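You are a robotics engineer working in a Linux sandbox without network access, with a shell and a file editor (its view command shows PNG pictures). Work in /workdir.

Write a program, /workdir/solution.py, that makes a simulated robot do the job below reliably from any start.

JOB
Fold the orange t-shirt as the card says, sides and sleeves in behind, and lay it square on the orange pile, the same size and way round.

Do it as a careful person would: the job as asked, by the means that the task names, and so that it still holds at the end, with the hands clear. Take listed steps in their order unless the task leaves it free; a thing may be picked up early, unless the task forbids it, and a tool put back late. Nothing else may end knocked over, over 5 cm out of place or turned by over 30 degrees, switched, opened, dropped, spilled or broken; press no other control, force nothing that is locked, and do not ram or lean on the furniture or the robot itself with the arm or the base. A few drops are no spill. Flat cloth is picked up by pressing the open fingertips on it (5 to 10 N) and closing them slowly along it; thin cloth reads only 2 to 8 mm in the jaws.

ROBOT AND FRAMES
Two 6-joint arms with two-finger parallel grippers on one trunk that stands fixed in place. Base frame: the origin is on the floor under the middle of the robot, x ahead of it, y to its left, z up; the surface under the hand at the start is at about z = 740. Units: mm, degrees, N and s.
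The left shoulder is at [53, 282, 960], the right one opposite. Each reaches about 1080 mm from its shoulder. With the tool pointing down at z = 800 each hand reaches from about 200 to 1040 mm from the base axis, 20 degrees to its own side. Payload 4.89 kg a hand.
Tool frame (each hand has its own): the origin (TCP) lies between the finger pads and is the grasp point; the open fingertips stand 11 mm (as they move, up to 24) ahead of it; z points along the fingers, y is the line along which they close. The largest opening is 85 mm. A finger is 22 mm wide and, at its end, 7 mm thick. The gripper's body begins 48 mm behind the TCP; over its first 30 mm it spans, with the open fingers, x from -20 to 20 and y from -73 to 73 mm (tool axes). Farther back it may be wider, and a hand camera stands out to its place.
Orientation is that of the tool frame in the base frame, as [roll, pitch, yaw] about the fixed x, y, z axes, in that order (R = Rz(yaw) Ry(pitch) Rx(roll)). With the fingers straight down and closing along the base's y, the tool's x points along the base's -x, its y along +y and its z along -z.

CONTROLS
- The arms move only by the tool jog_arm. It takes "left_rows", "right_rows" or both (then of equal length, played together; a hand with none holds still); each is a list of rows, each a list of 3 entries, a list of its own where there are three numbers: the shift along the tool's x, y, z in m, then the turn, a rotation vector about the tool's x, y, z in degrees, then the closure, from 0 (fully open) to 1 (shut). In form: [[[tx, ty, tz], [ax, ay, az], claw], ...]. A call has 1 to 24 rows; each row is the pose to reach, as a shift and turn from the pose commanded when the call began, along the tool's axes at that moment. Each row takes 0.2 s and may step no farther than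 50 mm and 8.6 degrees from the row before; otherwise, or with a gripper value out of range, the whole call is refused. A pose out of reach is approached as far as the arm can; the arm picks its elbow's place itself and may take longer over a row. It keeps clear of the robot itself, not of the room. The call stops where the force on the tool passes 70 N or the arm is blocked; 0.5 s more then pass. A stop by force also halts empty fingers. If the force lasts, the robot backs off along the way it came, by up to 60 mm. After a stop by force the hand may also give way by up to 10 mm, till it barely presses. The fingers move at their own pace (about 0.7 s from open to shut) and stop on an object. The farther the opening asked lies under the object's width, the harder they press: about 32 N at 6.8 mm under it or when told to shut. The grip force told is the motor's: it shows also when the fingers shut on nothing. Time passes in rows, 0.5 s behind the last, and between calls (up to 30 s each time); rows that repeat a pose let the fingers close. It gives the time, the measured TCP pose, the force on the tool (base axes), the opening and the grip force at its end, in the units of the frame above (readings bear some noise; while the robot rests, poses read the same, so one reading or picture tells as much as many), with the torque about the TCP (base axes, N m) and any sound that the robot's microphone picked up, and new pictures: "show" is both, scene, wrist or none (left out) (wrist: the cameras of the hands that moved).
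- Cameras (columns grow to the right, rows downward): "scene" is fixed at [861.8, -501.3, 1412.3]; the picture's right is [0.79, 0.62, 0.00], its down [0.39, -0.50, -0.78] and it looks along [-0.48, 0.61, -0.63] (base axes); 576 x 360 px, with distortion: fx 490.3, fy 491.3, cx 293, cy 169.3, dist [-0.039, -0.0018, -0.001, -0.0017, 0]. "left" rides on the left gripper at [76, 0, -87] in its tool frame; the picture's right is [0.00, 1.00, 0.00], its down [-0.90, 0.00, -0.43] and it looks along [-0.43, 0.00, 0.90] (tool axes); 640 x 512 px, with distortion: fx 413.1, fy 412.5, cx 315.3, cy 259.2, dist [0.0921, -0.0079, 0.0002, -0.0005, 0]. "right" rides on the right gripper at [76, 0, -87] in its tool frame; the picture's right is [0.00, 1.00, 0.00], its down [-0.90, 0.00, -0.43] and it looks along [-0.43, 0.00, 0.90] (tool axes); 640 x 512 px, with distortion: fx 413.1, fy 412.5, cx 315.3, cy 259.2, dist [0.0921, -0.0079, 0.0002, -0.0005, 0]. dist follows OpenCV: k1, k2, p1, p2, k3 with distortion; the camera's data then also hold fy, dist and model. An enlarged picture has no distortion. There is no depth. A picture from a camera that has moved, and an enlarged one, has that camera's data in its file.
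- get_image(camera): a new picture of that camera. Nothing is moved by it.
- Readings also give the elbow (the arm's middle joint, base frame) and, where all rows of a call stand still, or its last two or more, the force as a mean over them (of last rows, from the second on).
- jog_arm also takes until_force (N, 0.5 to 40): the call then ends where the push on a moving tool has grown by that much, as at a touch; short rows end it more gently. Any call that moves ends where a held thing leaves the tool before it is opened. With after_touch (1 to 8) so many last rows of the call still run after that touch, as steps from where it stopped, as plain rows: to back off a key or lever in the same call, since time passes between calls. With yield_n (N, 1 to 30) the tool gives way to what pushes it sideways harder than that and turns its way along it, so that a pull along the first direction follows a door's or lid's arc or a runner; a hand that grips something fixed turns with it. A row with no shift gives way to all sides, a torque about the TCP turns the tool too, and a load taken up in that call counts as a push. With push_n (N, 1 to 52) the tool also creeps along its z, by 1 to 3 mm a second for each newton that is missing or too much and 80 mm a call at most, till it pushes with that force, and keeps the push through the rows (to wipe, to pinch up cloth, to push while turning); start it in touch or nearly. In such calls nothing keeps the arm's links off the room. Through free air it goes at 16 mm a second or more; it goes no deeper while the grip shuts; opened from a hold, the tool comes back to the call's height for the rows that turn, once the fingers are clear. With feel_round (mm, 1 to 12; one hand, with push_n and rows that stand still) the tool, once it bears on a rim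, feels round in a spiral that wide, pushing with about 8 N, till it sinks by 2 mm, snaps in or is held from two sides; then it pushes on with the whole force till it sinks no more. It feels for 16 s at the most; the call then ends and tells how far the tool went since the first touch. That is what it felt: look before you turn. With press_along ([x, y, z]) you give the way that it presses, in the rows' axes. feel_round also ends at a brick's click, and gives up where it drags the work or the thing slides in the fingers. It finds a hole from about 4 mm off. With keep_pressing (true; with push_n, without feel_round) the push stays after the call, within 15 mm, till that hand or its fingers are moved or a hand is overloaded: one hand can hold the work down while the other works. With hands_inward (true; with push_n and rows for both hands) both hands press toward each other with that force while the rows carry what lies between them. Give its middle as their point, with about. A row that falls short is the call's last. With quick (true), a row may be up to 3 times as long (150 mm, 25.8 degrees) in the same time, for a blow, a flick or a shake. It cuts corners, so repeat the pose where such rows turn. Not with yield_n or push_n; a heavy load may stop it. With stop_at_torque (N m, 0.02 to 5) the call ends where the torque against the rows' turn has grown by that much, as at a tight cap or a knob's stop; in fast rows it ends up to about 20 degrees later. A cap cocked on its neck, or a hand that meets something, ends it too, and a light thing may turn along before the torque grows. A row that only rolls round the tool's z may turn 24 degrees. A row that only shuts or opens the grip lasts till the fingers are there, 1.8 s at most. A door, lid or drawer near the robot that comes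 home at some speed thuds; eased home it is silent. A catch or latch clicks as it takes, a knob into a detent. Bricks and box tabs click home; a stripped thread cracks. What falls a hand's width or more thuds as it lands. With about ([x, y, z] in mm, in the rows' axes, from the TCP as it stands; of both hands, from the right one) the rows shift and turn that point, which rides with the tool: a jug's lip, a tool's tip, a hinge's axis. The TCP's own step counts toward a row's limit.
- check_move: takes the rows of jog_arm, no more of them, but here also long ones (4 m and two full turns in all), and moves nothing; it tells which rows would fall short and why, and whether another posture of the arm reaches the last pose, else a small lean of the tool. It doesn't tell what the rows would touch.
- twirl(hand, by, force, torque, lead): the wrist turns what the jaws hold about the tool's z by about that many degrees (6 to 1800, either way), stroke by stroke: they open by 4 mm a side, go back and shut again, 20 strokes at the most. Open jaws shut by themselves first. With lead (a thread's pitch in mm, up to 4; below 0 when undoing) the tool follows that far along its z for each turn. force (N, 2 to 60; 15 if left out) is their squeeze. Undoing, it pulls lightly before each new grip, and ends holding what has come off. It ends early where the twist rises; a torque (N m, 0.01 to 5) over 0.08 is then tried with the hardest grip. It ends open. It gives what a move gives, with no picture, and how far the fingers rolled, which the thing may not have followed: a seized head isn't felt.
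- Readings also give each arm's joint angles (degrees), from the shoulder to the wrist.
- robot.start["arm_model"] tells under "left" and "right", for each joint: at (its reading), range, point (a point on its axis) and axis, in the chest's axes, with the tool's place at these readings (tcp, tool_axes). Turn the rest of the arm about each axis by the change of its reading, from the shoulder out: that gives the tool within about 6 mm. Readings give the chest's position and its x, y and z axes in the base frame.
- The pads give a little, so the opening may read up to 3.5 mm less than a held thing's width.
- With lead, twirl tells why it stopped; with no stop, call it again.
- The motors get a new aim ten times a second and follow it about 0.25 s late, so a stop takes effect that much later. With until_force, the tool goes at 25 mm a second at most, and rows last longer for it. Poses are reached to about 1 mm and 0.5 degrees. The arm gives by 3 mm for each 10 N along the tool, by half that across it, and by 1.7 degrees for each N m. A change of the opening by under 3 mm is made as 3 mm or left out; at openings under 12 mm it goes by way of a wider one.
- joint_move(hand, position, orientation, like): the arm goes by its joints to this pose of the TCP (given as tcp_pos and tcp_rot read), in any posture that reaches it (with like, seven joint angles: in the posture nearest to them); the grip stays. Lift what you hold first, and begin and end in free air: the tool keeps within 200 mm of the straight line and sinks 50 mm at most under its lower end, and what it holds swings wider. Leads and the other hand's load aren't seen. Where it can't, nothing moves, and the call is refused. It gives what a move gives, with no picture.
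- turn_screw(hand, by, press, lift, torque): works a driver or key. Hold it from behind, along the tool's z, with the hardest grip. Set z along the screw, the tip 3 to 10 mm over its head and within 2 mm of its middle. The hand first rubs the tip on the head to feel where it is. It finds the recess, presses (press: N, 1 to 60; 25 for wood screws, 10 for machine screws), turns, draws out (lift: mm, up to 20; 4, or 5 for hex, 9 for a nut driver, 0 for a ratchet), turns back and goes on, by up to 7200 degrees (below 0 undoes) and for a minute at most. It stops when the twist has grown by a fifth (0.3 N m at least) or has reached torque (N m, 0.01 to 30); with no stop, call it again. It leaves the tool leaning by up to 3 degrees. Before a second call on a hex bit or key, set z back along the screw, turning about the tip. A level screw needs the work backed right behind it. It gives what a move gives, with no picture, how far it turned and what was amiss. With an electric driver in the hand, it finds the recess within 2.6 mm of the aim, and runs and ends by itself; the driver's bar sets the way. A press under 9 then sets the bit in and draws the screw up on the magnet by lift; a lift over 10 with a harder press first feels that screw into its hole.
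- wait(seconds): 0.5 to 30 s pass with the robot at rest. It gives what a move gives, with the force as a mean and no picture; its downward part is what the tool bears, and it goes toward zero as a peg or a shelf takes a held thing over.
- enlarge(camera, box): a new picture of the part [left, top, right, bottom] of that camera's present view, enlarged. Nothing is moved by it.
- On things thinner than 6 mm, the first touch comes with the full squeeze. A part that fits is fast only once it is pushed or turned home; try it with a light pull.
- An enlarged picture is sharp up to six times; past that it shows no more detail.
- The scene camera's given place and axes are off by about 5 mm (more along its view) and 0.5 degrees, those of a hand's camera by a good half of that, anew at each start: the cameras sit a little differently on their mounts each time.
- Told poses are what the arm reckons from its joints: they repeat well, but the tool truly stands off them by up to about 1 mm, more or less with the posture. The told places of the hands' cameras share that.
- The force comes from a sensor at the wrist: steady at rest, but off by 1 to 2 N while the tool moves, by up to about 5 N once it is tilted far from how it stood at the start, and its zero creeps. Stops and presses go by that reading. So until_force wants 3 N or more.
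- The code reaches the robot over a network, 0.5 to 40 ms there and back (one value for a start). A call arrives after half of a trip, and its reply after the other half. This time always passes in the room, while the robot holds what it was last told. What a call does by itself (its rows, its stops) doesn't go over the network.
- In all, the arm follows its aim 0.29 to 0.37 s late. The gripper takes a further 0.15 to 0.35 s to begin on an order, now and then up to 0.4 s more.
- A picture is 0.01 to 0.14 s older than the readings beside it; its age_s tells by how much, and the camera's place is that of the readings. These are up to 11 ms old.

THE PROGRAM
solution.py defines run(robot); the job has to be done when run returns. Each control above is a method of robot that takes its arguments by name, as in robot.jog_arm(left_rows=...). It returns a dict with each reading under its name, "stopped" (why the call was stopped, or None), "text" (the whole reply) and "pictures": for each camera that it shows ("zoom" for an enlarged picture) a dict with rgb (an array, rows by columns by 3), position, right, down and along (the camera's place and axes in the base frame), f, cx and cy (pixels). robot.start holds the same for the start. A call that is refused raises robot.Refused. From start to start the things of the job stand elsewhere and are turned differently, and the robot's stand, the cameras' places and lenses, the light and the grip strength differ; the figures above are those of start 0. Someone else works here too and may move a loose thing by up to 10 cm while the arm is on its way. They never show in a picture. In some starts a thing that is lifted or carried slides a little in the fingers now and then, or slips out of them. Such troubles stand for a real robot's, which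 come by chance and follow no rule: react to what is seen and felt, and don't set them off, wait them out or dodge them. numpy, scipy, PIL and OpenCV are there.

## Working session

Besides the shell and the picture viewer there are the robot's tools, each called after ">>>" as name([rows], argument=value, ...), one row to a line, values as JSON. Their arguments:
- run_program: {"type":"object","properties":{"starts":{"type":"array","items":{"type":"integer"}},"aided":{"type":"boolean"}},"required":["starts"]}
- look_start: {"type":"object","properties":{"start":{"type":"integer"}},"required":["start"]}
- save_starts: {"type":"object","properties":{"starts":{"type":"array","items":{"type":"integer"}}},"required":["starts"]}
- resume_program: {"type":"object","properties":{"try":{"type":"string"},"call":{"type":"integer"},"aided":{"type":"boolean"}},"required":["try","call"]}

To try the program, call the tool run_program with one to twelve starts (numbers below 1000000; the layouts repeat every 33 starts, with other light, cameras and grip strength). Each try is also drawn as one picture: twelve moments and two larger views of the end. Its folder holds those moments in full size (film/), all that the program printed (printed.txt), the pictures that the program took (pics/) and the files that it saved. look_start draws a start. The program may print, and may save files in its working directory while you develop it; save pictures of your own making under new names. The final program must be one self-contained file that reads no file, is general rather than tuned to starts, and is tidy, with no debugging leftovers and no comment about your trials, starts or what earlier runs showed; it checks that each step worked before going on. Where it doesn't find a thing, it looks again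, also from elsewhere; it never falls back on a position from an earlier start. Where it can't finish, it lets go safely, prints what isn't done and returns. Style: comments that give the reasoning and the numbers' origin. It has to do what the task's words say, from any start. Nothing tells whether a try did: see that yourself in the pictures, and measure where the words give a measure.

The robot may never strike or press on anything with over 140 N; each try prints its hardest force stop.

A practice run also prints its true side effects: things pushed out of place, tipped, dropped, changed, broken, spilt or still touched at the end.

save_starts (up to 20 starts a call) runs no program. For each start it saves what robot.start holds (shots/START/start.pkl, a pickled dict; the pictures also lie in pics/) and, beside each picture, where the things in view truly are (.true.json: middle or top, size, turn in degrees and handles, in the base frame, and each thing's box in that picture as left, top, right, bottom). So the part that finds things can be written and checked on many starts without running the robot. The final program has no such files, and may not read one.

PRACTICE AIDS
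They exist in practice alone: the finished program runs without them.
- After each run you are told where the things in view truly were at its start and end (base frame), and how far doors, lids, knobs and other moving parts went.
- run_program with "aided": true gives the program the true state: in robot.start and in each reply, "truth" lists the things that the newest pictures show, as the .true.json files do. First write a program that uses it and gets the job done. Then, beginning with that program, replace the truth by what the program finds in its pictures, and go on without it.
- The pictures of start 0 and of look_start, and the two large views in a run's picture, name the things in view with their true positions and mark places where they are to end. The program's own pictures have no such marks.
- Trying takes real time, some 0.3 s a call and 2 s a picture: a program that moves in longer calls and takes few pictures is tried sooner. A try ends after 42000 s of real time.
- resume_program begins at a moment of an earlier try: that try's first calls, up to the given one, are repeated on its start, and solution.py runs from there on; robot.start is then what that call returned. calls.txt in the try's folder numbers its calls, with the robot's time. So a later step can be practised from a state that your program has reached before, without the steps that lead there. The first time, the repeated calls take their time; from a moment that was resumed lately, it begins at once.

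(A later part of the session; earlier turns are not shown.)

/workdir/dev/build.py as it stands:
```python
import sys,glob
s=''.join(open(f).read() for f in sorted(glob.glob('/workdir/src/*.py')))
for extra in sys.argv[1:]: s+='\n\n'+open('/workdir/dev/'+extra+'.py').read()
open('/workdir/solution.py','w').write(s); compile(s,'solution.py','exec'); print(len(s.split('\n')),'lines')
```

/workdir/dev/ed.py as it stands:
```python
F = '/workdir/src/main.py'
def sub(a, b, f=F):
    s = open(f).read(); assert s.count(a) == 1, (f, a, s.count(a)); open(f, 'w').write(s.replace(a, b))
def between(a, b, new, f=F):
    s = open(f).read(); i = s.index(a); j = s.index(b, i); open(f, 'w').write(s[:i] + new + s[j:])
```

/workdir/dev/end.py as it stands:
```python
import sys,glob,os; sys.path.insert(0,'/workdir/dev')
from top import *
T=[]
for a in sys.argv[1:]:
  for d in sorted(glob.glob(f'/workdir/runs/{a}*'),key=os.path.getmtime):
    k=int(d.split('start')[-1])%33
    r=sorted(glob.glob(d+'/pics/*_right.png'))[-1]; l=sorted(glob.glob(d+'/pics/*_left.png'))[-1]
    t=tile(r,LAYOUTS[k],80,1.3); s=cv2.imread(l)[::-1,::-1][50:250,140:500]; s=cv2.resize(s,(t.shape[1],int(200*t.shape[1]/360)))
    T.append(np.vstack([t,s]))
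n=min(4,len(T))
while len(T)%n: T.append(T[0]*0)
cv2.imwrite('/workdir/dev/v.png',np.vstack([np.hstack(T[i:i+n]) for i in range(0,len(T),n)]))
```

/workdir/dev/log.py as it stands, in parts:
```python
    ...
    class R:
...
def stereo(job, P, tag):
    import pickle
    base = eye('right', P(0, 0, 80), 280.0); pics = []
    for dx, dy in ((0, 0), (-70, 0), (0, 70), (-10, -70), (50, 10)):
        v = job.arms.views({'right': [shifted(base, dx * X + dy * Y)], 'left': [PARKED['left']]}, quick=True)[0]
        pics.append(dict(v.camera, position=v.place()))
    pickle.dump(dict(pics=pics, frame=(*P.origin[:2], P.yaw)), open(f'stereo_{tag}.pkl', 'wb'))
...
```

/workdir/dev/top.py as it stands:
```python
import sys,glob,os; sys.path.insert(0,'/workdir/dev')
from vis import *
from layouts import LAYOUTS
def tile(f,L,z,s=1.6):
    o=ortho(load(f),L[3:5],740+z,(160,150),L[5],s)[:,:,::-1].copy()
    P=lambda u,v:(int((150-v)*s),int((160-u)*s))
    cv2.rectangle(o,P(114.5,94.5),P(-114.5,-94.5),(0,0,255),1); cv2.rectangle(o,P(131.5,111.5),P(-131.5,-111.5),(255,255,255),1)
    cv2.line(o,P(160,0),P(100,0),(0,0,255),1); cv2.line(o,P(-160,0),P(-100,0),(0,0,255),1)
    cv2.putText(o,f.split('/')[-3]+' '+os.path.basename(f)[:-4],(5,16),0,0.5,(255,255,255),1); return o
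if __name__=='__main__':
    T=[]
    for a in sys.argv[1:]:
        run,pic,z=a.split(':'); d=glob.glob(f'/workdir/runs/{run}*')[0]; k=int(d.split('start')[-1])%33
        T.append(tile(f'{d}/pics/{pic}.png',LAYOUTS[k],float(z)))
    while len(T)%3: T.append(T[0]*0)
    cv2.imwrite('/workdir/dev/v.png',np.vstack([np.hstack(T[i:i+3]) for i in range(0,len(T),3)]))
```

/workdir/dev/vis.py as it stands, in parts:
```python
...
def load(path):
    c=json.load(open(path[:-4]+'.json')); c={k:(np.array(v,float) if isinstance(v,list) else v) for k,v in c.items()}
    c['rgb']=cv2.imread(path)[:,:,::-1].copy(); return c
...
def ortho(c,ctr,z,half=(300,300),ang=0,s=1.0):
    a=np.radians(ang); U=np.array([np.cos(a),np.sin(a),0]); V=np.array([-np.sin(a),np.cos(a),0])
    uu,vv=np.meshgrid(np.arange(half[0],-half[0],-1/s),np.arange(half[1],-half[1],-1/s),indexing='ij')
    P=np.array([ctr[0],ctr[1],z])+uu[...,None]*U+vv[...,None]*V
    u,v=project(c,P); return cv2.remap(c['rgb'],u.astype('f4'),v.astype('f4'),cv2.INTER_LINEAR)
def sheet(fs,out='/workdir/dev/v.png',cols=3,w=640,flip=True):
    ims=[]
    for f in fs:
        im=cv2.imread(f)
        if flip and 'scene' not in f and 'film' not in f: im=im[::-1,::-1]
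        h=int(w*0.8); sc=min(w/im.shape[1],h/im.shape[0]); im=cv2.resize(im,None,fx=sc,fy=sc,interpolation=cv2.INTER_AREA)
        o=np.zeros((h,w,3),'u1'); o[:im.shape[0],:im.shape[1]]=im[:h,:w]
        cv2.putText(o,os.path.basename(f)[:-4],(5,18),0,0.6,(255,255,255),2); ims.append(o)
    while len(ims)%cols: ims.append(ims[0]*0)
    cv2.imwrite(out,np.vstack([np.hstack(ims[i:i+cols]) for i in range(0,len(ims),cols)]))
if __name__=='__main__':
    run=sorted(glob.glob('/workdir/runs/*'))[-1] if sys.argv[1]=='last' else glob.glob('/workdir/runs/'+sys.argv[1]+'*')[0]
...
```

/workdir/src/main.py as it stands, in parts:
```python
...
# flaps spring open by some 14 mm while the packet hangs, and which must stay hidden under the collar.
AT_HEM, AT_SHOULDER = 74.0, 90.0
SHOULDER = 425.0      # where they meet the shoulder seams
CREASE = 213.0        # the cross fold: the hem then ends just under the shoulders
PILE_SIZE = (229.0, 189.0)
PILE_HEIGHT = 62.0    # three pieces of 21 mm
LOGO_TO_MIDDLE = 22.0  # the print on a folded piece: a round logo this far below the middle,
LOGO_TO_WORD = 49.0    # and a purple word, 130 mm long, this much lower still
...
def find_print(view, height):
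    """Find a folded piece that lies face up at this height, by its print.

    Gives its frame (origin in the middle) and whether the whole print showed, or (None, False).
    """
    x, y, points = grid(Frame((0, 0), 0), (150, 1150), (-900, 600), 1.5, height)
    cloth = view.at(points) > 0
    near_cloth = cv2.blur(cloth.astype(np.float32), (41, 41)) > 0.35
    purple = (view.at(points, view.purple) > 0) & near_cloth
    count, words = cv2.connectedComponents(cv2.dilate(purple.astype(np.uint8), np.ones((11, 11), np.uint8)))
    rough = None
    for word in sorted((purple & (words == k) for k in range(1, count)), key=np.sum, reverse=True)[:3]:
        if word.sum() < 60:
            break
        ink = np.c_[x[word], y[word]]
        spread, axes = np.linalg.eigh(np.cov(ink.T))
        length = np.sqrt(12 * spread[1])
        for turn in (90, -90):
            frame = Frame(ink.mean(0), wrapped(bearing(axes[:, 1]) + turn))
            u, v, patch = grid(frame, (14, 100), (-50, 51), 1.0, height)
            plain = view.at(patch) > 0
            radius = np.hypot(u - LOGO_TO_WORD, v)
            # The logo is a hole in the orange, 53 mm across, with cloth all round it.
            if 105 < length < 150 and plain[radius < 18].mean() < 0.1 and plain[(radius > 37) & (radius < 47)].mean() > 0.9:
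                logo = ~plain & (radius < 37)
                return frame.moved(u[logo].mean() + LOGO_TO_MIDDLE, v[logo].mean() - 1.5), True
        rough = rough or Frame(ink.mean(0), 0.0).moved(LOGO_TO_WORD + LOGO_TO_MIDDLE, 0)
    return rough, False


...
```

>>> run_program(starts=[33,55], aided=true)

```text
start 33: the program ran to its end; ended at 119 s after 48 calls; force stops 0; side effects: none; picture: runs/040_start33/film.png
truly, at the start (base frame, mm): orange t-shirt middle [658.0, 19.0, 742.0], its own corners (two of the hem, then the upper outer ends) [[400.0, -103.0, 742.0], [461.0, 225.0, 742.0], [817.0, 246.0, 743.0], [725.0, -250.0, 743.0]], the middle of its top edge [857.0, -18.0, 742.0], 100% lying open; folded orange t-shirt middle [675.0, -403.0, 792.0], turned -92.0 degrees; folded orange t-shirt middle [681.0, -399.0, 771.0], turned -91.0 degrees; folded orange t-shirt middle [675.0, -407.0, 750.0], turned -94.0 degrees
truly, at the end (base frame, mm): orange t-shirt middle [665.0, -397.0, 814.0], its own corners (two of the hem, then the upper outer ends) [[756.0, -364.0, 807.0], [748.0, -445.0, 807.0], [725.0, -355.0, 819.0], [717.0, -443.0, 816.0]], the middle of its top edge [784.0, -396.0, 804.0], 29% lying open; folded orange t-shirt middle [675.0, -403.0, 792.0], turned -92.0 degrees; folded orange t-shirt middle [681.0, -399.0, 771.0], turned -91.0 degrees; folded orange t-shirt middle [675.0, -407.0, 750.0], turned -94.0 degrees
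26.6  68.6] -10.4 t 41.7 call 17 edges  [4,3,2,2,2] [2,2,3,5,6] [-2,-2,-2,-2,-2]
      seen truth own [[9, 1, 10], [10, 19, 12], [353, -59, 11], [354, 63, 14]] neck [431, -5, 2] corners [[425, 88, 5], [1, 77, 9], [1, -77, 14], [423, -92, 11]] top 23.0
      mismatch 0.00 refit [-0.2 -3.7 -1.3]
   pinched t 49.9 call 20 l: w 6.4 g 3.3 F [-1.6, 0.2, 6.8] r: w 4.8 g 3.4 F [-2.7, 0.7, 7.1]
   holds t 54.5 call 21 l: w 4.0 g 31.7 F [-0.9, -0.5, 0.8] r: w 3.2 g 32.1 F [-0.8, 0.5, -0.1]
      mismatch 0.00 refit 
      mismatch 0.63 refit 
SEEN folded packet [644.5  28.2] -10.4 t 58.8 call 23 edges  [5,4,3,2,2] [2,2,2,2,3] [-2,-3,-3,-3,-2]
      seen truth own [[202, 0, 4], [200, 15, 7], [134, -58, 9], [135, 63, 13]] neck [212, -5, 2] corners [[206, 88, 4], [1, 80, 13], [3, -84, 13], [204, -92, 9]] top 34.0
   packet [646.7  27.8] -10.4 length 217.8
      packet truth own [[200, 0, 4], [198, 15, 7], [132, -58, 9], [133, 63, 13]] neck [210, -5, 2] corners [[204, 88, 4], [-1, 80, 13], [1, -84, 13], [201, -92, 9]] top 34.0
      mismatch 0.00 refit [0.7 1.1 0.9]
   pinched t 69.0 call 27 l: w 6.4 g 21.1 F [-1.9, -0.5, 7.6] r: w 85.2 g 0.1 F [-0.3, -0.1, 0.1]
   holds t 78.0 call 29 l: w 4.4 g 31.7 F [-1.2, 1.1, 0.9] r: w 85.2 g 0.1 F [-0.2, -0.5, 0.0]
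      mismatch 0.00 refit 
SEEN folded packet [741.    0.9] 173.7 t 82.2 call 31 edges  [2,2,2,2,3] [1,2,2,1,0] [-1,0,4,2,0]
      seen truth own [[202, 1, 5], [200, 16, 4], [138, -59, 10], [137, 62, 13]] neck [216, -4, 2] corners [[6, -80, 11], [209, -90, 13], [207, 88, 3], [5, 78, 7]] top 33.0
   packet [741.5   0.9] 173.7 length 227.0
      packet truth own [[203, 1, 5], [201, 16, 4], [139, -59, 10], [138, 62, 13]] neck [216, -4, 2] corners [[6, -80, 11], [210, -90, 13], [207, 88, 3], [5, 78, 7]] top 33.0
      print True [ 674.  -400.5   -2.2] err [-1.1  2.5 -0.2]
      mismatch 0.01 refit [1.6 0.1 1.9]
   pinched t 92.6 call 35 l: w 7.6 g 22.7 F [2.2, -2.7, 10.8] r: w 7.6 g 22.5 F [2.7, 0.3, 7.9]
      print True [ 677.9 -398.2   -1.5] err [2.8 4.9 0.5]
      print False None 
   holds t 106.0 call 40 l: w 6.8 g 20.3 F [1.2, -1.4, 1.8] r: w 6.8 g 21.0 F [1.9, -1.2, -0.6]
      print True [ 684.9 -394.4   -4.3] err [ 9.6  8.9 -2.3]
The shirt is folded; it lies -0 mm along and 7 mm across from the middle of the pile, turned by -2 degrees.
      END truth own [[80, 42, 67], [74, -39, 67], [48, 50, 79], [43, -39, 76]] neck [109, 11, 64] corners [[100, 104, 67], [-107, 87, 81], [-112, -77, 75], [99, -90, 72]] top 93.0

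start 55: the program ran to its end; ended at 129 s after 49 calls; force stops 0; side effects: none; picture: runs/040_start55/film.png
truly, at the start (base frame, mm): orange t-shirt middle [647.0, -50.0, 742.0], its own corners (two of the hem, then the upper outer ends) [[413.0, -213.0, 742.0], [418.0, 120.0, 742.0], [766.0, 200.0, 743.0], [758.0, -304.0, 743.0]], the middle of its top edge [850.0, -53.0, 742.0], 100% lying open; folded orange t-shirt middle [653.0, -503.0, 792.0], turned -64.0 degrees; folded orange t-shirt middle [656.0, -501.0, 771.0], turned -63.0 degrees; folded orange t-shirt middle [654.0, -508.0, 750.0], turned -66.0 degrees
truly, at the end (base frame, mm): orange t-shirt middle [641.0, -504.0, 815.0], its own corners (two of the hem, then the upper outer ends) [[706.0, -444.0, 813.0], [720.0, -496.0, 818.0], [667.0, -431.0, 820.0], [715.0, -532.0, 813.0]], the middle of its top edge [750.0, -459.0, 804.0], 28% lying open; folded orange t-shirt middle [653.0, -503.0, 792.0], turned -64.0 degrees; folded orange t-shirt middle [656.0, -501.0, 771.0], turned -63.0 degrees; folded orange t-shirt middle [654.0, -508.0, 750.0], turned -66.0 degrees
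,0,2,4] [-2,-2,-2,-2,-1]
      seen truth own [[15, -2, 14], [10, 24, 15], [353, -62, 11], [358, 63, 15]] neck [432, -3, 2] corners [[428, -85, 3], [427, 86, 11], [2, 75, 13], [1, -76, 13]] top 30.0
      mismatch 0.00 refit [-1.  -0.9 -0.2]
   pinched t 55.1 call 21 l: w 3.2 g 21.9 F [-2.7, -0.7, 6.6] r: w 4.1 g 24.5 F [-3.1, 0.5, 7.6]
   holds t 59.9 call 22 l: w 3.2 g 21.9 F [0.4, -0.1, 0.5] r: w 4.1 g 24.8 F [-0.3, -0.1, 0.1]
      mismatch 0.00 refit 
      mismatch 0.39 refit 
SEEN folded packet [631.9 -50.7] -1.0 t 64.3 call 24 edges  [3,1,0,-1,-2] [0,-1,0,1,2] [-1,-1,-2,-2,-4]
      seen truth own [[200, -1, 4], [194, 24, 6], [135, -62, 11], [139, 65, 13]] neck [213, -1, 2] corners [[208, 88, 9], [6, 83, 15], [5, -82, 8], [205, -89, 10]] top 34.0
   packet [633.4 -50.7] -1.0 length 218.5
      packet truth own [[199, -1, 4], [192, 24, 6], [134, -62, 11], [137, 65, 13]] neck [212, -1, 2] corners [[206, 88, 9], [4, 83, 15], [3, -82, 8], [203, -89, 10]] top 34.0
      mismatch 0.01 refit [ 2.7  1.6 -0.9]
   pinched t 74.8 call 28 l: w 8.1 g 16.5 F [-4.5, -0.7, 5.4] r: w 85.3 g 0.0 F [0.2, 0.3, 0.0]
   holds t 84.5 call 30 l: w 5.2 g 24.5 F [1.1, 0.9, 1.3] r: w 85.3 g 0.1 F [0.3, 0.4, 0.0]
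      mismatch 0.00 refit 
SEEN folded packet [748.2  32.4] 188.6 t 88.7 call 32 edges  [0,0,-2,-2,-2] [-2,-2,-1,0,0] [0,2,4,3,0]
      seen truth own [[197, -2, 4], [194, 23, 6], [137, -64, 11], [139, 64, 13]] neck [214, 0, 2] corners [[4, 80, 8], [3, -80, 8], [207, -88, 12], [205, 90, 7]] top 35.0
   packet [749.9  32.7] 188.6 length 228.2
      packet truth own [[199, -2, 4], [195, 23, 6], [139, -64, 11], [141, 64, 13]] neck [216, 0, 2] corners [[6, 80, 8], [5, -80, 8], [209, -88, 12], [207, 90, 7]] top 35.0
      print True [ 649.9 -500.7   26.1] err [-1.8  3.4  0.1]
      mismatch 0.01 refit [ 2.1 -0.5  0.9]
   pinched t 100.5 call 36 l: w 7.2 g 22.8 F [2.2, -0.8, 10.6] r: w 8.4 g 23.3 F [2.4, -0.3, 8.4]
      print True [ 650.7 -497.3   26.6] err [0.4 6.1 0.6]
      print False [ 652.5 -516.9    0. ] err [ -6.5 -12.2 -26. ]
   holds t 115.1 call 41 l: w 6.4 g 19.8 F [-2.3, -2.1, -1.1] r: w 7.5 g 20.9 F [0.0, -0.2, 1.0]
      print True [ 661.4 -497.4   21.3] err [10.   1.4 -4.7]
The shirt is folded; it lies 1 mm along and -1 mm across from the middle of the pile, turned by -5 degrees.
      END truth own [[73, 30, 73], [63, -23, 78], [44, 59, 80], [43, -53, 73]] neck [106, -3, 64] corners [[96, -93, 69], [103, 89, 67], [-112, 76, 81], [-112, -76, 77]] top 94.0
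```

```bash
cd /workdir && cat > dev/stereo.py <<'E'
import sys,glob,os,pickle; sys.path.insert(0,'/workdir/dev')
from vis import *
from scipy.ndimage import median_filter
def heights(f,s=1.0):
    cache=f[:-4]+'.npz'
    if os.path.exists(cache): d=np.load(cache); return d['H'],d['im']
    D=pickle.load(open(f,'rb')); x,y,yaw=D['frame']; P=[{k:(np.array(v) if isinstance(v,list) else v) for k,v in p.items()} for p in D['pics']]
    for p in P:
        g=np.log(p['rgb'].astype('f4').sum(2)+30); g=cv2.GaussianBlur(g,(0,0),0.8)-cv2.GaussianBlur(g,(0,0),6); p['col']=p['rgb']; p['rgb']=g
    zs=np.arange(-12,116,1.0); C=[]
    for z in zs:
        I=[ortho(p,(x,y),740+z,(150,130),yaw,s) for p in P]; B=lambda a: cv2.GaussianBlur(a,(0,0),4.0)
        N=[a/np.sqrt(B(a*a)+1e-6) for a in I]
        c=np.array([B(N[i]*N[j]) for i in range(len(N)) for j in range(i)]); C.append(np.sort(c,0)[3:].mean(0))
    C=np.array(C); col=ortho(dict(P[0],rgb=P[0]['col']),(x,y),740+80,(150,130),yaw,s).astype('f4'); warm=(col[...,0]-col[...,2])/(col[...,0]+col[...,2]+1)>0.2
    cs,_=cv2.findContours(warm.astype('u1'),cv2.RETR_EXTERNAL,cv2.CHAIN_APPROX_NONE); m=np.zeros(warm.shape,'u1'); cv2.drawContours(m,[max(cs,key=cv2.contourArea)],-1,1,-1)
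    C=np.array([cv2.GaussianBlur(c,(0,0),3.0) for c in C]); lo=np.searchsorted(zs,56)
    H=median_filter(zs[lo+C[lo:].argmax(0)],7); H[m==0]=np.nan
    np.savez(cache,H=H,im=col.astype('u1')); return H,col.astype('u1')
def measures(H):
    m=np.isfinite(H); inner=cv2.erode(m.astype('u1'),np.ones((13,13),'u1'))>0; h=H[inner]
    r,c=np.nonzero(m); u,v=150-r,130-c; rows=[i for i in np.unique(r) if 150-i<u.max()-30 and 150-i>u.min()+8]
    L=np.array([130-np.nonzero(m[i])[0].min() for i in rows]); R=np.array([130-np.nonzero(m[i])[0].max() for i in rows])
    rect=cv2.minAreaRect(np.c_[c,r].astype('f4'))
    return f'u {u.min()}..{u.max()} v {v.min()}..{v.max()} out L{L.max()-np.median(L):.0f} R{np.median(R)-R.min():.0f} fill {m.sum()/rect[1][0]/rect[1][1]:.2f}', f'median {np.median(h):.0f} p90 {np.percentile(h,90):.0f} max {np.percentile(h,99.5):.0f}'
if __name__=='__main__':
    T=[]
    for a in sys.argv[1:]:
        for f in sorted(glob.glob(f'/workdir/runs/{a}*/**/stereo_*.pkl',recursive=True)):
            H,im=heights(f); t=measures(H); name=f.split('/')[3]+' '+f.split('_')[-1][:-4]; print(name,*t)
            c=cv2.applyColorMap(np.clip((np.nan_to_num(H)-62)*255/44,0,255).astype('u1'),cv2.COLORMAP_TURBO); c[~np.isfinite(H)]=0
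            o=im[:,:,::-1].copy()
            for q in (o,c): cv2.rectangle(q,(130-94,150-114),(130+94,150+114),(255,255,255),1)
            cv2.putText(o,name,(3,14),0,0.45,(255,255,255),1); cv2.putText(c,t[1],(3,14),0,0.45,(255,255,255),1); T.append(np.vstack([o[:280],c[:280]]))
    n=min(6,len(T))
    while len(T)%n: T.append(T[0]*0)
    cv2.imwrite('/workdir/dev/v.png',np.vstack([np.hstack(T[i:i+n]) for i in range(0,len(T),n)]))
E
find runs/040* -name '*.pkl'; time python3 dev/stereo.py 040
```

```text
runs/040_start33/stereo_z.pkl
runs/040_start55/stereo_z.pkl
040_start33 z u -115..113 v -92..105 out L5 R9 fill 0.89 median 86 p90 89 max 93
040_start55 z u -117..150 v -87..96 out L5 R8 fill 0.79 median 87 p90 91 max 94
real	0m8.552s
user	0m8.161s
sys	0m0.513s
```

View /workdir/dev/v.png

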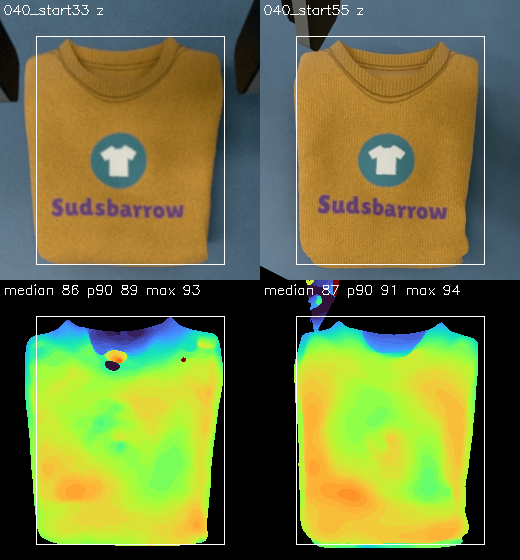

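```bash
cd /workdir && PYTHONPATH=dev python3 - <<'E'
from ed import *
sub("AT_HEM, AT_SHOULDER = 74.0, 90.0","AT_HEM, AT_SHOULDER = 75.0, 88.0")
sub("CREASE = 213.0 ","CREASE = 218.0 ")
sub("LOGO_TO_MIDDLE = 22.0","LOGO_TO_MIDDLE = 23.5")
sub("v[logo].mean() - 1.5)","v[logo].mean() - 3.0)")
sub("warm=(col[...,0]-col[...,2])/(col[...,0]+col[...,2]+1)>0.2","warm=((col[...,0]-col[...,2])/(col[...,0]+col[...,2]+1)>0.2)&(col[...,0]>70)",'dev/stereo.py')
E
python3 dev/build.py log
```

```text
969 lines
```

>>> run_program(starts=[32,5,66,59], aided=true)

```text
start 32: the program ran to its end; ended at 162 s after 62 calls; force stops 1, the hardest at 84 N; side effects: none; picture: runs/041_start32/film.png
truly, at the start (base frame, mm): orange t-shirt middle [717.0, -91.0, 742.0], its own corners (two of the hem, then the upper outer ends) [[496.0, -271.0, 742.0], [476.0, 62.0, 742.0], [817.0, 168.0, 743.0], [847.0, -336.0, 743.0]], the middle of its top edge [920.0, -79.0, 742.0], 100% lying open; folded orange t-shirt middle [805.0, -470.0, 792.0], turned -71.0 degrees; folded orange t-shirt middle [809.0, -465.0, 771.0], turned -70.0 degrees; folded orange t-shirt middle [806.0, -471.0, 750.0], turned -72.0 degrees
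truly, at the end (base frame, mm): orange t-shirt middle [743.0, -496.0, 823.0], its own corners (two of the hem, then the upper outer ends) [[787.0, -454.0, 804.0], [802.0, -520.0, 804.0], [796.0, -455.0, 819.0], [774.0, -521.0, 816.0]], the middle of its top edge [833.0, -474.0, 804.0], 21% lying open; folded orange t-shirt middle [805.0, -471.0, 792.0], turned -71.0 degrees; folded orange t-shirt middle [809.0, -465.0, 771.0], turned -70.0 degrees; folded orange t-shirt middle [806.0, -471.0, 750.0], turned -73.0 degrees
-17,-6,-2,0,1]
      seen truth own [[7, -6, 11], [14, 27, 15], [344, -50, 10], [337, 65, 13]] neck [418, -10, 2] corners [[413, -91, 5], [409, 91, 7], [-3, 71, 4], [18, -79, 15]] top 30.0
      mismatch 0.10 refit [0.2 2.3 1. ]
   pinched t 84.0 call 32 l: w 5.9 g 4.0 F [-3.2, -1.0, 7.4] r: w 2.8 g 35.4 F [1.6, 1.9, 6.3]
   holds t 88.9 call 33 l: w 2.8 g 35.8 F [-2.1, -0.8, -0.2] r: w 2.8 g 35.6 F [0.3, 0.0, 0.5]
      mismatch 0.00 refit 
      mismatch 0.40 refit 
SEEN folded packet [694.8 -55.9] 1.5 t 93.3 call 35 edges  [8,5,5,6,4] [6,6,7,6,7] [-2,-1,-1,-1,-2]
      seen truth own [[206, -6, 3], [187, 20, 3], [127, -50, 8], [120, 66, 12]] neck [200, -10, 1] corners [[194, -91, 4], [192, 91, 6], [4, 90, 9], [6, -81, 29]] top 40.0
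   packet [696.1 -55.8] 1.5 length 211.9
      packet truth own [[205, -6, 3], [186, 20, 3], [126, -50, 8], [119, 66, 12]] neck [199, -10, 1] corners [[193, -91, 4], [190, 91, 6], [3, 90, 9], [5, -81, 29]] top 40.0
      mismatch 0.01 refit [-0.4  4.4  2.6]
   pinched t 103.8 call 39 l: w 5.6 g 21.4 F [-2.1, 2.4, 7.6] r: w 85.2 g 0.1 F [0.5, 0.3, -0.5]
   holds t 112.7 call 41 l: w 4.0 g 36.0 F [-0.7, -0.4, -0.3] r: w 85.2 g 0.1 F [0.6, 0.4, -0.3]
      mismatch 0.00 refit 
SEEN folded packet [813.8  34.3] 187.2 t 117.0 call 43 edges  [6,5,6,8,8] [2,4,3,3,2] [0,0,2,2,-1]
      seen truth own [[212, -1, 3], [191, 24, 3], [135, -49, 8], [125, 67, 11]] neck [206, -6, 2] corners [[6, 87, 5], [12, -79, 30], [202, -88, 5], [211, 77, 9]] top 39.0
   packet [814.   34.3] 187.2 length 218.2
      packet truth own [[213, -1, 3], [192, 24, 3], [135, -49, 8], [125, 67, 11]] neck [206, -6, 2] corners [[6, 87, 5], [12, -79, 30], [203, -88, 5], [211, 77, 9]] top 39.0
      print True [ 804.3 -471.    18.8] err [-0.7  0.2 -0.2]
      mismatch 0.05 refit [4.7 7.3 2.4]
   pinched t 128.0 call 47 l: w 7.1 g 25.8 F [-0.7, 1.5, 8.6] r: w 6.8 g 25.8 F [2.3, -0.5, 10.0]
      print True [ 804.7 -467.7   19.8] err [0.8 3.2 0.8]
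      print False None 
   holds t 144.2 call 52 l: w 6.5 g 22.9 F [0.6, 1.0, 2.5] r: w 6.5 g 25.3 F [4.1, 1.1, 2.0]
      print False [ 796.4 -496.4    0. ] err [-16.4 -21.2 -19. ]
      print False [ 797.5 -495.     0. ] err [-14.9 -20.2 -19. ]
Not done: the shirt is not neatly on its pile (the print on top of the pile does not show in full).
      END truth own [[-11, 22, 64], [-19, -45, 64], [-3, 18, 79], [-46, -37, 76]] neck [25, -12, 64] corners [[20, -101, 64], [49, 55, 76], [-126, 83, 90], [-131, -82, 103]] top 115.0

start 5: the program ran to its end; ended at 124 s after 48 calls; force stops 0; side effects: none; picture: runs/041_start5/film.png
truly, at the start (base frame, mm): orange t-shirt middle [520.0, -61.0, 742.0], its own corners (two of the hem, then the upper outer ends) [[283.0, -219.0, 742.0], [295.0, 114.0, 742.0], [644.0, 187.0, 743.0], [626.0, -318.0, 743.0]], the middle of its top edge [723.0, -69.0, 742.0], 100% lying open; folded orange t-shirt middle [521.0, -560.0, 792.0], turned -115.0 degrees; folded orange t-shirt middle [526.0, -555.0, 771.0], turned -114.0 degrees; folded orange t-shirt middle [518.0, -557.0, 750.0], turned -117.0 degrees
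truly, at the end (base frame, mm): orange t-shirt middle [508.0, -556.0, 820.0], its own corners (two of the hem, then the upper outer ends) [[597.0, -562.0, 811.0], [567.0, -613.0, 810.0], [576.0, -527.0, 826.0], [515.0, -622.0, 821.0]], the middle of its top edge [600.0, -609.0, 804.0], 25% lying open; folded orange t-shirt middle [521.0, -560.0, 792.0], turned -115.0 degrees; folded orange t-shirt middle [526.0, -555.0, 771.0], turned -114.0 degrees; folded orange t-shirt middle [518.0, -557.0, 750.0], turned -117.0 degrees
[285.8 -51.6] -1.8 t 44.0 call 17 edges  [3,2,0,1,0] [0,0,1,3,5] [-2,-2,-2,-2,-2]
      seen truth own [[14, -7, 19], [6, 12, 17], [341, -58, 14], [351, 69, 14]] neck [432, -5, 2] corners [[427, 84, 10], [2, 77, 12], [1, -78, 12], [426, -87, 4]] top 28.0
      mismatch 0.00 refit [ 0.7 -0.5 -0.3]
   pinched t 52.1 call 20 l: w 3.1 g 39.5 F [-1.8, -0.7, 6.6] r: w 3.1 g 36.4 F [-2.4, -0.4, 7.4]
   holds t 56.7 call 21 l: w 3.1 g 40.2 F [-0.4, 0.1, 1.0] r: w 3.1 g 35.2 F [0.0, 0.9, 0.8]
      mismatch 0.00 refit 
      mismatch 0.64 refit 
SEEN folded packet [514.9 -56.2] -3.2 t 61.0 call 23 edges  [2,2,1,1,0] [0,1,2,4,6] [-4,-2,-1,0,0]
      seen truth own [[205, 1, 5], [183, 43, 6], [114, -59, 12], [122, 70, 11]] neck [203, -3, 2] corners [[204, 82, 21], [0, 78, 22], [9, -85, 21], [200, -85, 3]] top 35.0
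   packet [515.7 -56.2] -3.2 length 211.6
      packet truth own [[205, 1, 5], [182, 43, 6], [114, -59, 12], [122, 70, 11]] neck [202, -3, 2] corners [[203, 82, 21], [-1, 78, 22], [8, -85, 21], [199, -85, 3]] top 35.0
      mismatch 0.01 refit [2.4 1.2 2.3]
   pinched t 71.2 call 27 l: w 6.5 g 19.2 F [-2.8, -2.4, 6.8] r: w 85.3 g 0.0 F [0.2, 0.3, 0.0]
   holds t 80.0 call 29 l: w 4.1 g 39.9 F [-0.1, 1.2, 1.3] r: w 85.3 g 0.0 F [0.2, 0.4, -0.2]
      mismatch 0.00 refit 
SEEN folded packet [691.1 -25.7] 172.4 t 84.2 call 31 edges  [1,1,0,0,-1] [0,0,0,0,0] [0,0,2,2,3]
      seen truth own [[207, 1, 4], [189, 44, 6], [122, -59, 12], [129, 70, 11]] neck [209, -2, 2] corners [[8, -77, 19], [207, -84, 6], [199, 88, 4], [4, 79, 16]] top 34.0
   packet [692.6 -25.9] 172.4 length 222.5
      packet truth own [[208, 1, 4], [191, 44, 6], [123, -59, 12], [131, 70, 11]] neck [211, -2, 2] corners [[10, -77, 19], [209, -84, 6], [201, 88, 4], [5, 79, 16]] top 34.0
      print True [ 519.4 -560.9  -25. ] err [-1.1 -1.5 -0. ]
      mismatch 0.00 refit [3.6 2.3 1.1]
   pinched t 95.2 call 35 l: w 5.1 g 39.3 F [3.1, -0.7, 10.0] r: w 7.5 g 24.3 F [2.6, 1.4, 8.4]
      print True [ 526.2 -555.3  -24.3] err [2.7 6.4 0.7]
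      print False None 
   holds t 110.7 call 40 l: w 4.4 g 40.0 F [2.8, -1.3, 1.1] r: w 6.5 g 19.6 F [0.8, 0.3, 0.3]
      print True [ 532.  -570.9  -27.9] err [14.6 -5.2 -2.9]
The shirt is folded; it lies 5 mm along and -3 mm across from the middle of the pile, turned by -3 degrees.
      END truth own [[70, 30, 71], [64, -29, 70], [36, 53, 86], [21, -59, 81]] neck [92, -11, 64] corners [[106, 80, 68], [-106, 71, 86], [-110, -81, 86], [95, -93, 72]] top 102.0

start 66: the program ran to its end; ended at 122 s after 48 calls; force stops 0; side effects: none; picture: runs/041_start66/film.png
truly, at the start (base frame, mm): orange t-shirt middle [658.0, 19.0, 742.0], its own corners (two of the hem, then the upper outer ends) [[400.0, -103.0, 742.0], [461.0, 225.0, 742.0], [817.0, 246.0, 743.0], [725.0, -250.0, 743.0]], the middle of its top edge [857.0, -18.0, 742.0], 100% lying open; folded orange t-shirt middle [675.0, -403.0, 792.0], turned -92.0 degrees; folded orange t-shirt middle [681.0, -399.0, 771.0], turned -91.0 degrees; folded orange t-shirt middle [675.0, -407.0, 750.0], turned -94.0 degrees
truly, at the end (base frame, mm): orange t-shirt middle [665.0, -404.0, 816.0], its own corners (two of the hem, then the upper outer ends) [[762.0, -389.0, 809.0], [755.0, -440.0, 809.0], [703.0, -339.0, 820.0], [706.0, -466.0, 815.0]], the middle of its top edge [778.0, -403.0, 804.0], 27% lying open; folded orange t-shirt middle [675.0, -403.0, 792.0], turned -92.0 degrees; folded orange t-shirt middle [681.0, -399.0, 771.0], turned -91.0 degrees; folded orange t-shirt middle [675.0, -407.0, 750.0], turned -94.0 degrees
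es  [4,2,0,0,-1] [-1,0,2,2,2] [-1,-2,-3,-3,-3]
      seen truth own [[11, 6, 20], [13, 26, 9], [348, -61, 16], [355, 64, 14]] neck [433, -2, 2] corners [[431, 81, 5], [5, 79, 12], [2, -73, 12], [429, -84, 3]] top 31.0
      mismatch 0.02 refit [ 3.5 -3.2 -1.1]
   pinched t 50.8 call 20 l: w 4.7 g 5.3 F [-2.3, -1.0, 6.4] r: w 3.1 g 41.4 F [-2.6, 0.8, 7.8]
   holds t 55.4 call 21 l: w 3.1 g 41.5 F [-0.3, -0.1, 0.9] r: w 3.1 g 42.2 F [-0.9, 0.1, 0.9]
      mismatch 0.00 refit 
      mismatch 0.62 refit 
SEEN folded packet [647.9  25.7] -10.8 t 59.7 call 23 edges  [2,2,2,2,1] [1,2,2,3,6] [-2,0,-1,-1,0]
      seen truth own [[206, 1, 5], [205, 13, 5], [125, -63, 11], [132, 63, 10]] neck [208, -2, 2] corners [[209, 81, 21], [3, 80, 15], [6, -84, 16], [201, -88, 10]] top 32.0
   packet [648.7  25.5] -10.8 length 214.4
      packet truth own [[205, 1, 5], [205, 13, 5], [124, -63, 11], [131, 63, 10]] neck [207, -2, 2] corners [[208, 81, 21], [2, 80, 15], [5, -84, 16], [201, -88, 10]] top 32.0
      mismatch 0.00 refit [-1.4 17.4 -2.2]
   pinched t 69.9 call 27 l: w 6.5 g 25.0 F [-1.3, 0.2, 7.7] r: w 85.3 g 0.1 F [-0.1, 0.3, 0.6]
   holds t 79.0 call 29 l: w 4.4 g 41.6 F [0.4, 0.5, 1.4] r: w 85.3 g 0.2 F [0.1, 0.3, 0.1]
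      mismatch 0.00 refit 
SEEN folded packet [740.    5.3] 178.4 t 83.4 call 31 edges  [2,2,2,1,0] [2,2,2,1,1] [-1,0,3,4,3]
      seen truth own [[204, 3, 5], [201, 13, 5], [126, -64, 11], [130, 63, 14]] neck [209, -2, 2] corners [[2, 82, 8], [3, -78, 14], [207, -84, 5], [204, 82, 21]] top 33.0
   packet [742.3   5.2] 178.4 length 223.7
      packet truth own [[206, 3, 5], [203, 13, 5], [128, -64, 11], [133, 63, 14]] neck [211, -2, 2] corners [[4, 82, 8], [6, -78, 14], [209, -84, 5], [206, 82, 21]] top 33.0
      print True [ 673.9 -403.7   -1.7] err [-1.1 -0.8  0.3]
      mismatch 0.02 refit [0.4 2.5 1.4]
   pinched t 93.9 call 35 l: w 6.8 g 27.5 F [1.4, 1.8, 9.6] r: w 7.5 g 33.7 F [2.8, 0.3, 8.8]
      print True [ 676.5 -399.6   -1.2] err [1.4 3.4 0.8]
      print False [836.8 -24.3   0. ] err [148.5 384.1   2. ]
   holds t 107.3 call 40 l: w 6.0 g 24.9 F [-0.2, 2.2, 1.4] r: w 7.3 g 31.3 F [1.2, 0.5, 0.1]
      print True [ 683.7 -403.2   -3. ] err [ 8.7  0.1 -1. ]
The shirt is folded; it lies -1 mm along and 1 mm across from the middle of the pile, turned by -1 degrees.
      END truth own [[86, 17, 69], [81, -34, 69], [26, 65, 80], [33, -62, 75]] neck [103, 4, 64] corners [[101, 85, 68], [-105, 75, 78], [-107, -83, 87], [97, -84, 66]] top 94.0

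start 59: the program ran to its end; ended at 125 s after 48 calls; force stops 0; side effects: none; picture: runs/041_start59/film.png
truly, at the start (base frame, mm): orange t-shirt middle [622.0, -48.0, 742.0], its own corners (two of the hem, then the upper outer ends) [[381.0, -201.0, 742.0], [401.0, 132.0, 742.0], [752.0, 197.0, 743.0], [722.0, -307.0, 743.0]], the middle of its top edge [825.0, -60.0, 742.0], 100% lying open; folded orange t-shirt middle [558.0, -450.0, 792.0], turned -95.0 degrees; folded orange t-shirt middle [563.0, -449.0, 771.0], turned -94.0 degrees; folded orange t-shirt middle [557.0, -456.0, 750.0], turned -97.0 degrees
truly, at the end (base frame, mm): orange t-shirt middle [553.0, -452.0, 816.0], its own corners (two of the hem, then the upper outer ends) [[649.0, -431.0, 816.0], [641.0, -499.0, 808.0], [600.0, -392.0, 823.0], [592.0, -515.0, 822.0]], the middle of its top edge [667.0, -464.0, 804.0], 26% lying open; folded orange t-shirt middle [558.0, -450.0, 792.0], turned -95.0 degrees; folded orange t-shirt middle [563.0, -449.0, 771.0], turned -94.0 degrees; folded orange t-shirt middle [557.0, -456.0, 750.0], turned -97.0 degrees
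1,0,0,-1] [-1,-1,0,2,1] [-2,-2,-2,-2,0]
      seen truth own [[11, 4, 22], [12, 19, 15], [340, -61, 16], [352, 70, 13]] neck [431, -3, 2] corners [[429, 79, 4], [0, 76, 9], [0, -75, 2], [427, -85, 3]] top 23.0
      mismatch 0.00 refit [-0.5  0.2 -0.5]
   pinched t 52.4 call 20 l: w 3.5 g 33.0 F [-1.6, -0.2, 6.3] r: w 6.0 g 3.1 F [-2.7, 0.4, 7.2]
   holds t 57.2 call 21 l: w 3.2 g 33.7 F [0.9, 0.5, 0.2] r: w 3.2 g 32.6 F [0.1, -0.6, 0.7]
      mismatch 0.00 refit 
      mismatch 0.40 refit 
SEEN folded packet [617.2 -44.3] -4.2 t 61.7 call 23 edges  [2,2,0,-1,-2] [0,-1,0,2,3] [-2,-1,0,0,0]
      seen truth own [[202, -11, 4], [197, 29, 4], [112, -62, 12], [123, 69, 11]] neck [201, -2, 2] corners [[198, 80, 3], [-1, 79, 8], [5, -85, 8], [198, -84, 3]] top 35.0
   packet [618.  -44.4] -4.2 length 211.2
      packet truth own [[201, -11, 4], [196, 29, 4], [111, -62, 12], [122, 69, 11]] neck [201, -2, 2] corners [[198, 80, 3], [-2, 79, 8], [4, -85, 8], [198, -84, 3]] top 35.0
      mismatch 0.00 refit [-0.3  1.   0.8]
   pinched t 72.3 call 27 l: w 6.5 g 20.6 F [-1.6, -0.1, 8.3] r: w 85.2 g 0.0 F [0.1, -0.4, 0.2]
   holds t 81.5 call 29 l: w 4.8 g 33.0 F [-0.1, 2.4, 2.1] r: w 85.2 g 0.1 F [0.2, -0.7, 0.7]
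      mismatch 0.00 refit 
SEEN folded packet [729.5  -9.1] 170.1 t 86.0 call 31 edges  [0,0,-1,-2,-2] [-1,0,-1,-1,-1] [-2,0,2,3,0]
      seen truth own [[205, -7, 4], [201, 27, 4], [122, -61, 12], [132, 71, 11]] neck [210, 0, 2] corners [[10, -78, 17], [209, -81, 5], [204, 82, 3], [8, 79, 1]] top 37.0
   packet [729.8  -9.2] 170.1 length 220.5
      packet truth own [[205, -7, 4], [201, 27, 4], [122, -61, 12], [133, 71, 11]] neck [210, 0, 2] corners [[10, -78, 17], [209, -81, 5], [205, 82, 3], [8, 79, 1]] top 37.0
      print True [ 559.3 -450.    -4.6] err [1.3 0.1 0.4]
      mismatch 0.03 refit [ 3.9 -0.9  0.5]
   pinched t 97.4 call 35 l: w 6.5 g 17.3 F [3.3, 1.0, 8.8] r: w 6.8 g 24.7 F [3.3, 0.5, 8.7]
      print True [ 560.1 -445.    -3.9] err [1.6 5.2 1.1]
      print False [ 562.9 -410.4    0. ] err [ 1.4 39.9  5. ]
   holds t 111.1 call 40 l: w 6.0 g 16.0 F [-1.1, -0.9, 1.6] r: w 6.5 g 23.1 F [-0.3, 0.9, 0.7]
      print True [ 574.2 -454.    -7.4] err [16.5 -2.6 -2.4]
The shirt is folded; it lies 4 mm along and -2 mm across from the middle of the pile, turned by -3 degrees.
      END truth own [[89, 27, 76], [87, -42, 68], [37, 61, 83], [40, -62, 82]] neck [110, -4, 64] corners [[106, 88, 68], [-100, 74, 80], [-98, -81, 90], [98, -95, 69]] top 93.0
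```

```bash
cd /workdir && python3 dev/stereo.py 041; cp dev/v.png dev/a.png; python3 dev/end.py 041
```

```text
041_start32 z u -145..91 v -99..89 out L3 R4 fill 0.90 median 99 p90 111 max 115
041_start5 z u -115..110 v -92..88 out L4 R6 fill 0.89 median 94 p90 98 max 100
041_start59 z u -108..111 v -91..89 out L4 R6 fill 0.91 median 88 p90 91 max 93
041_start66 z u -114..107 v -94..88 out L3 R9 fill 0.89 median 86 p90 91 max 93
```

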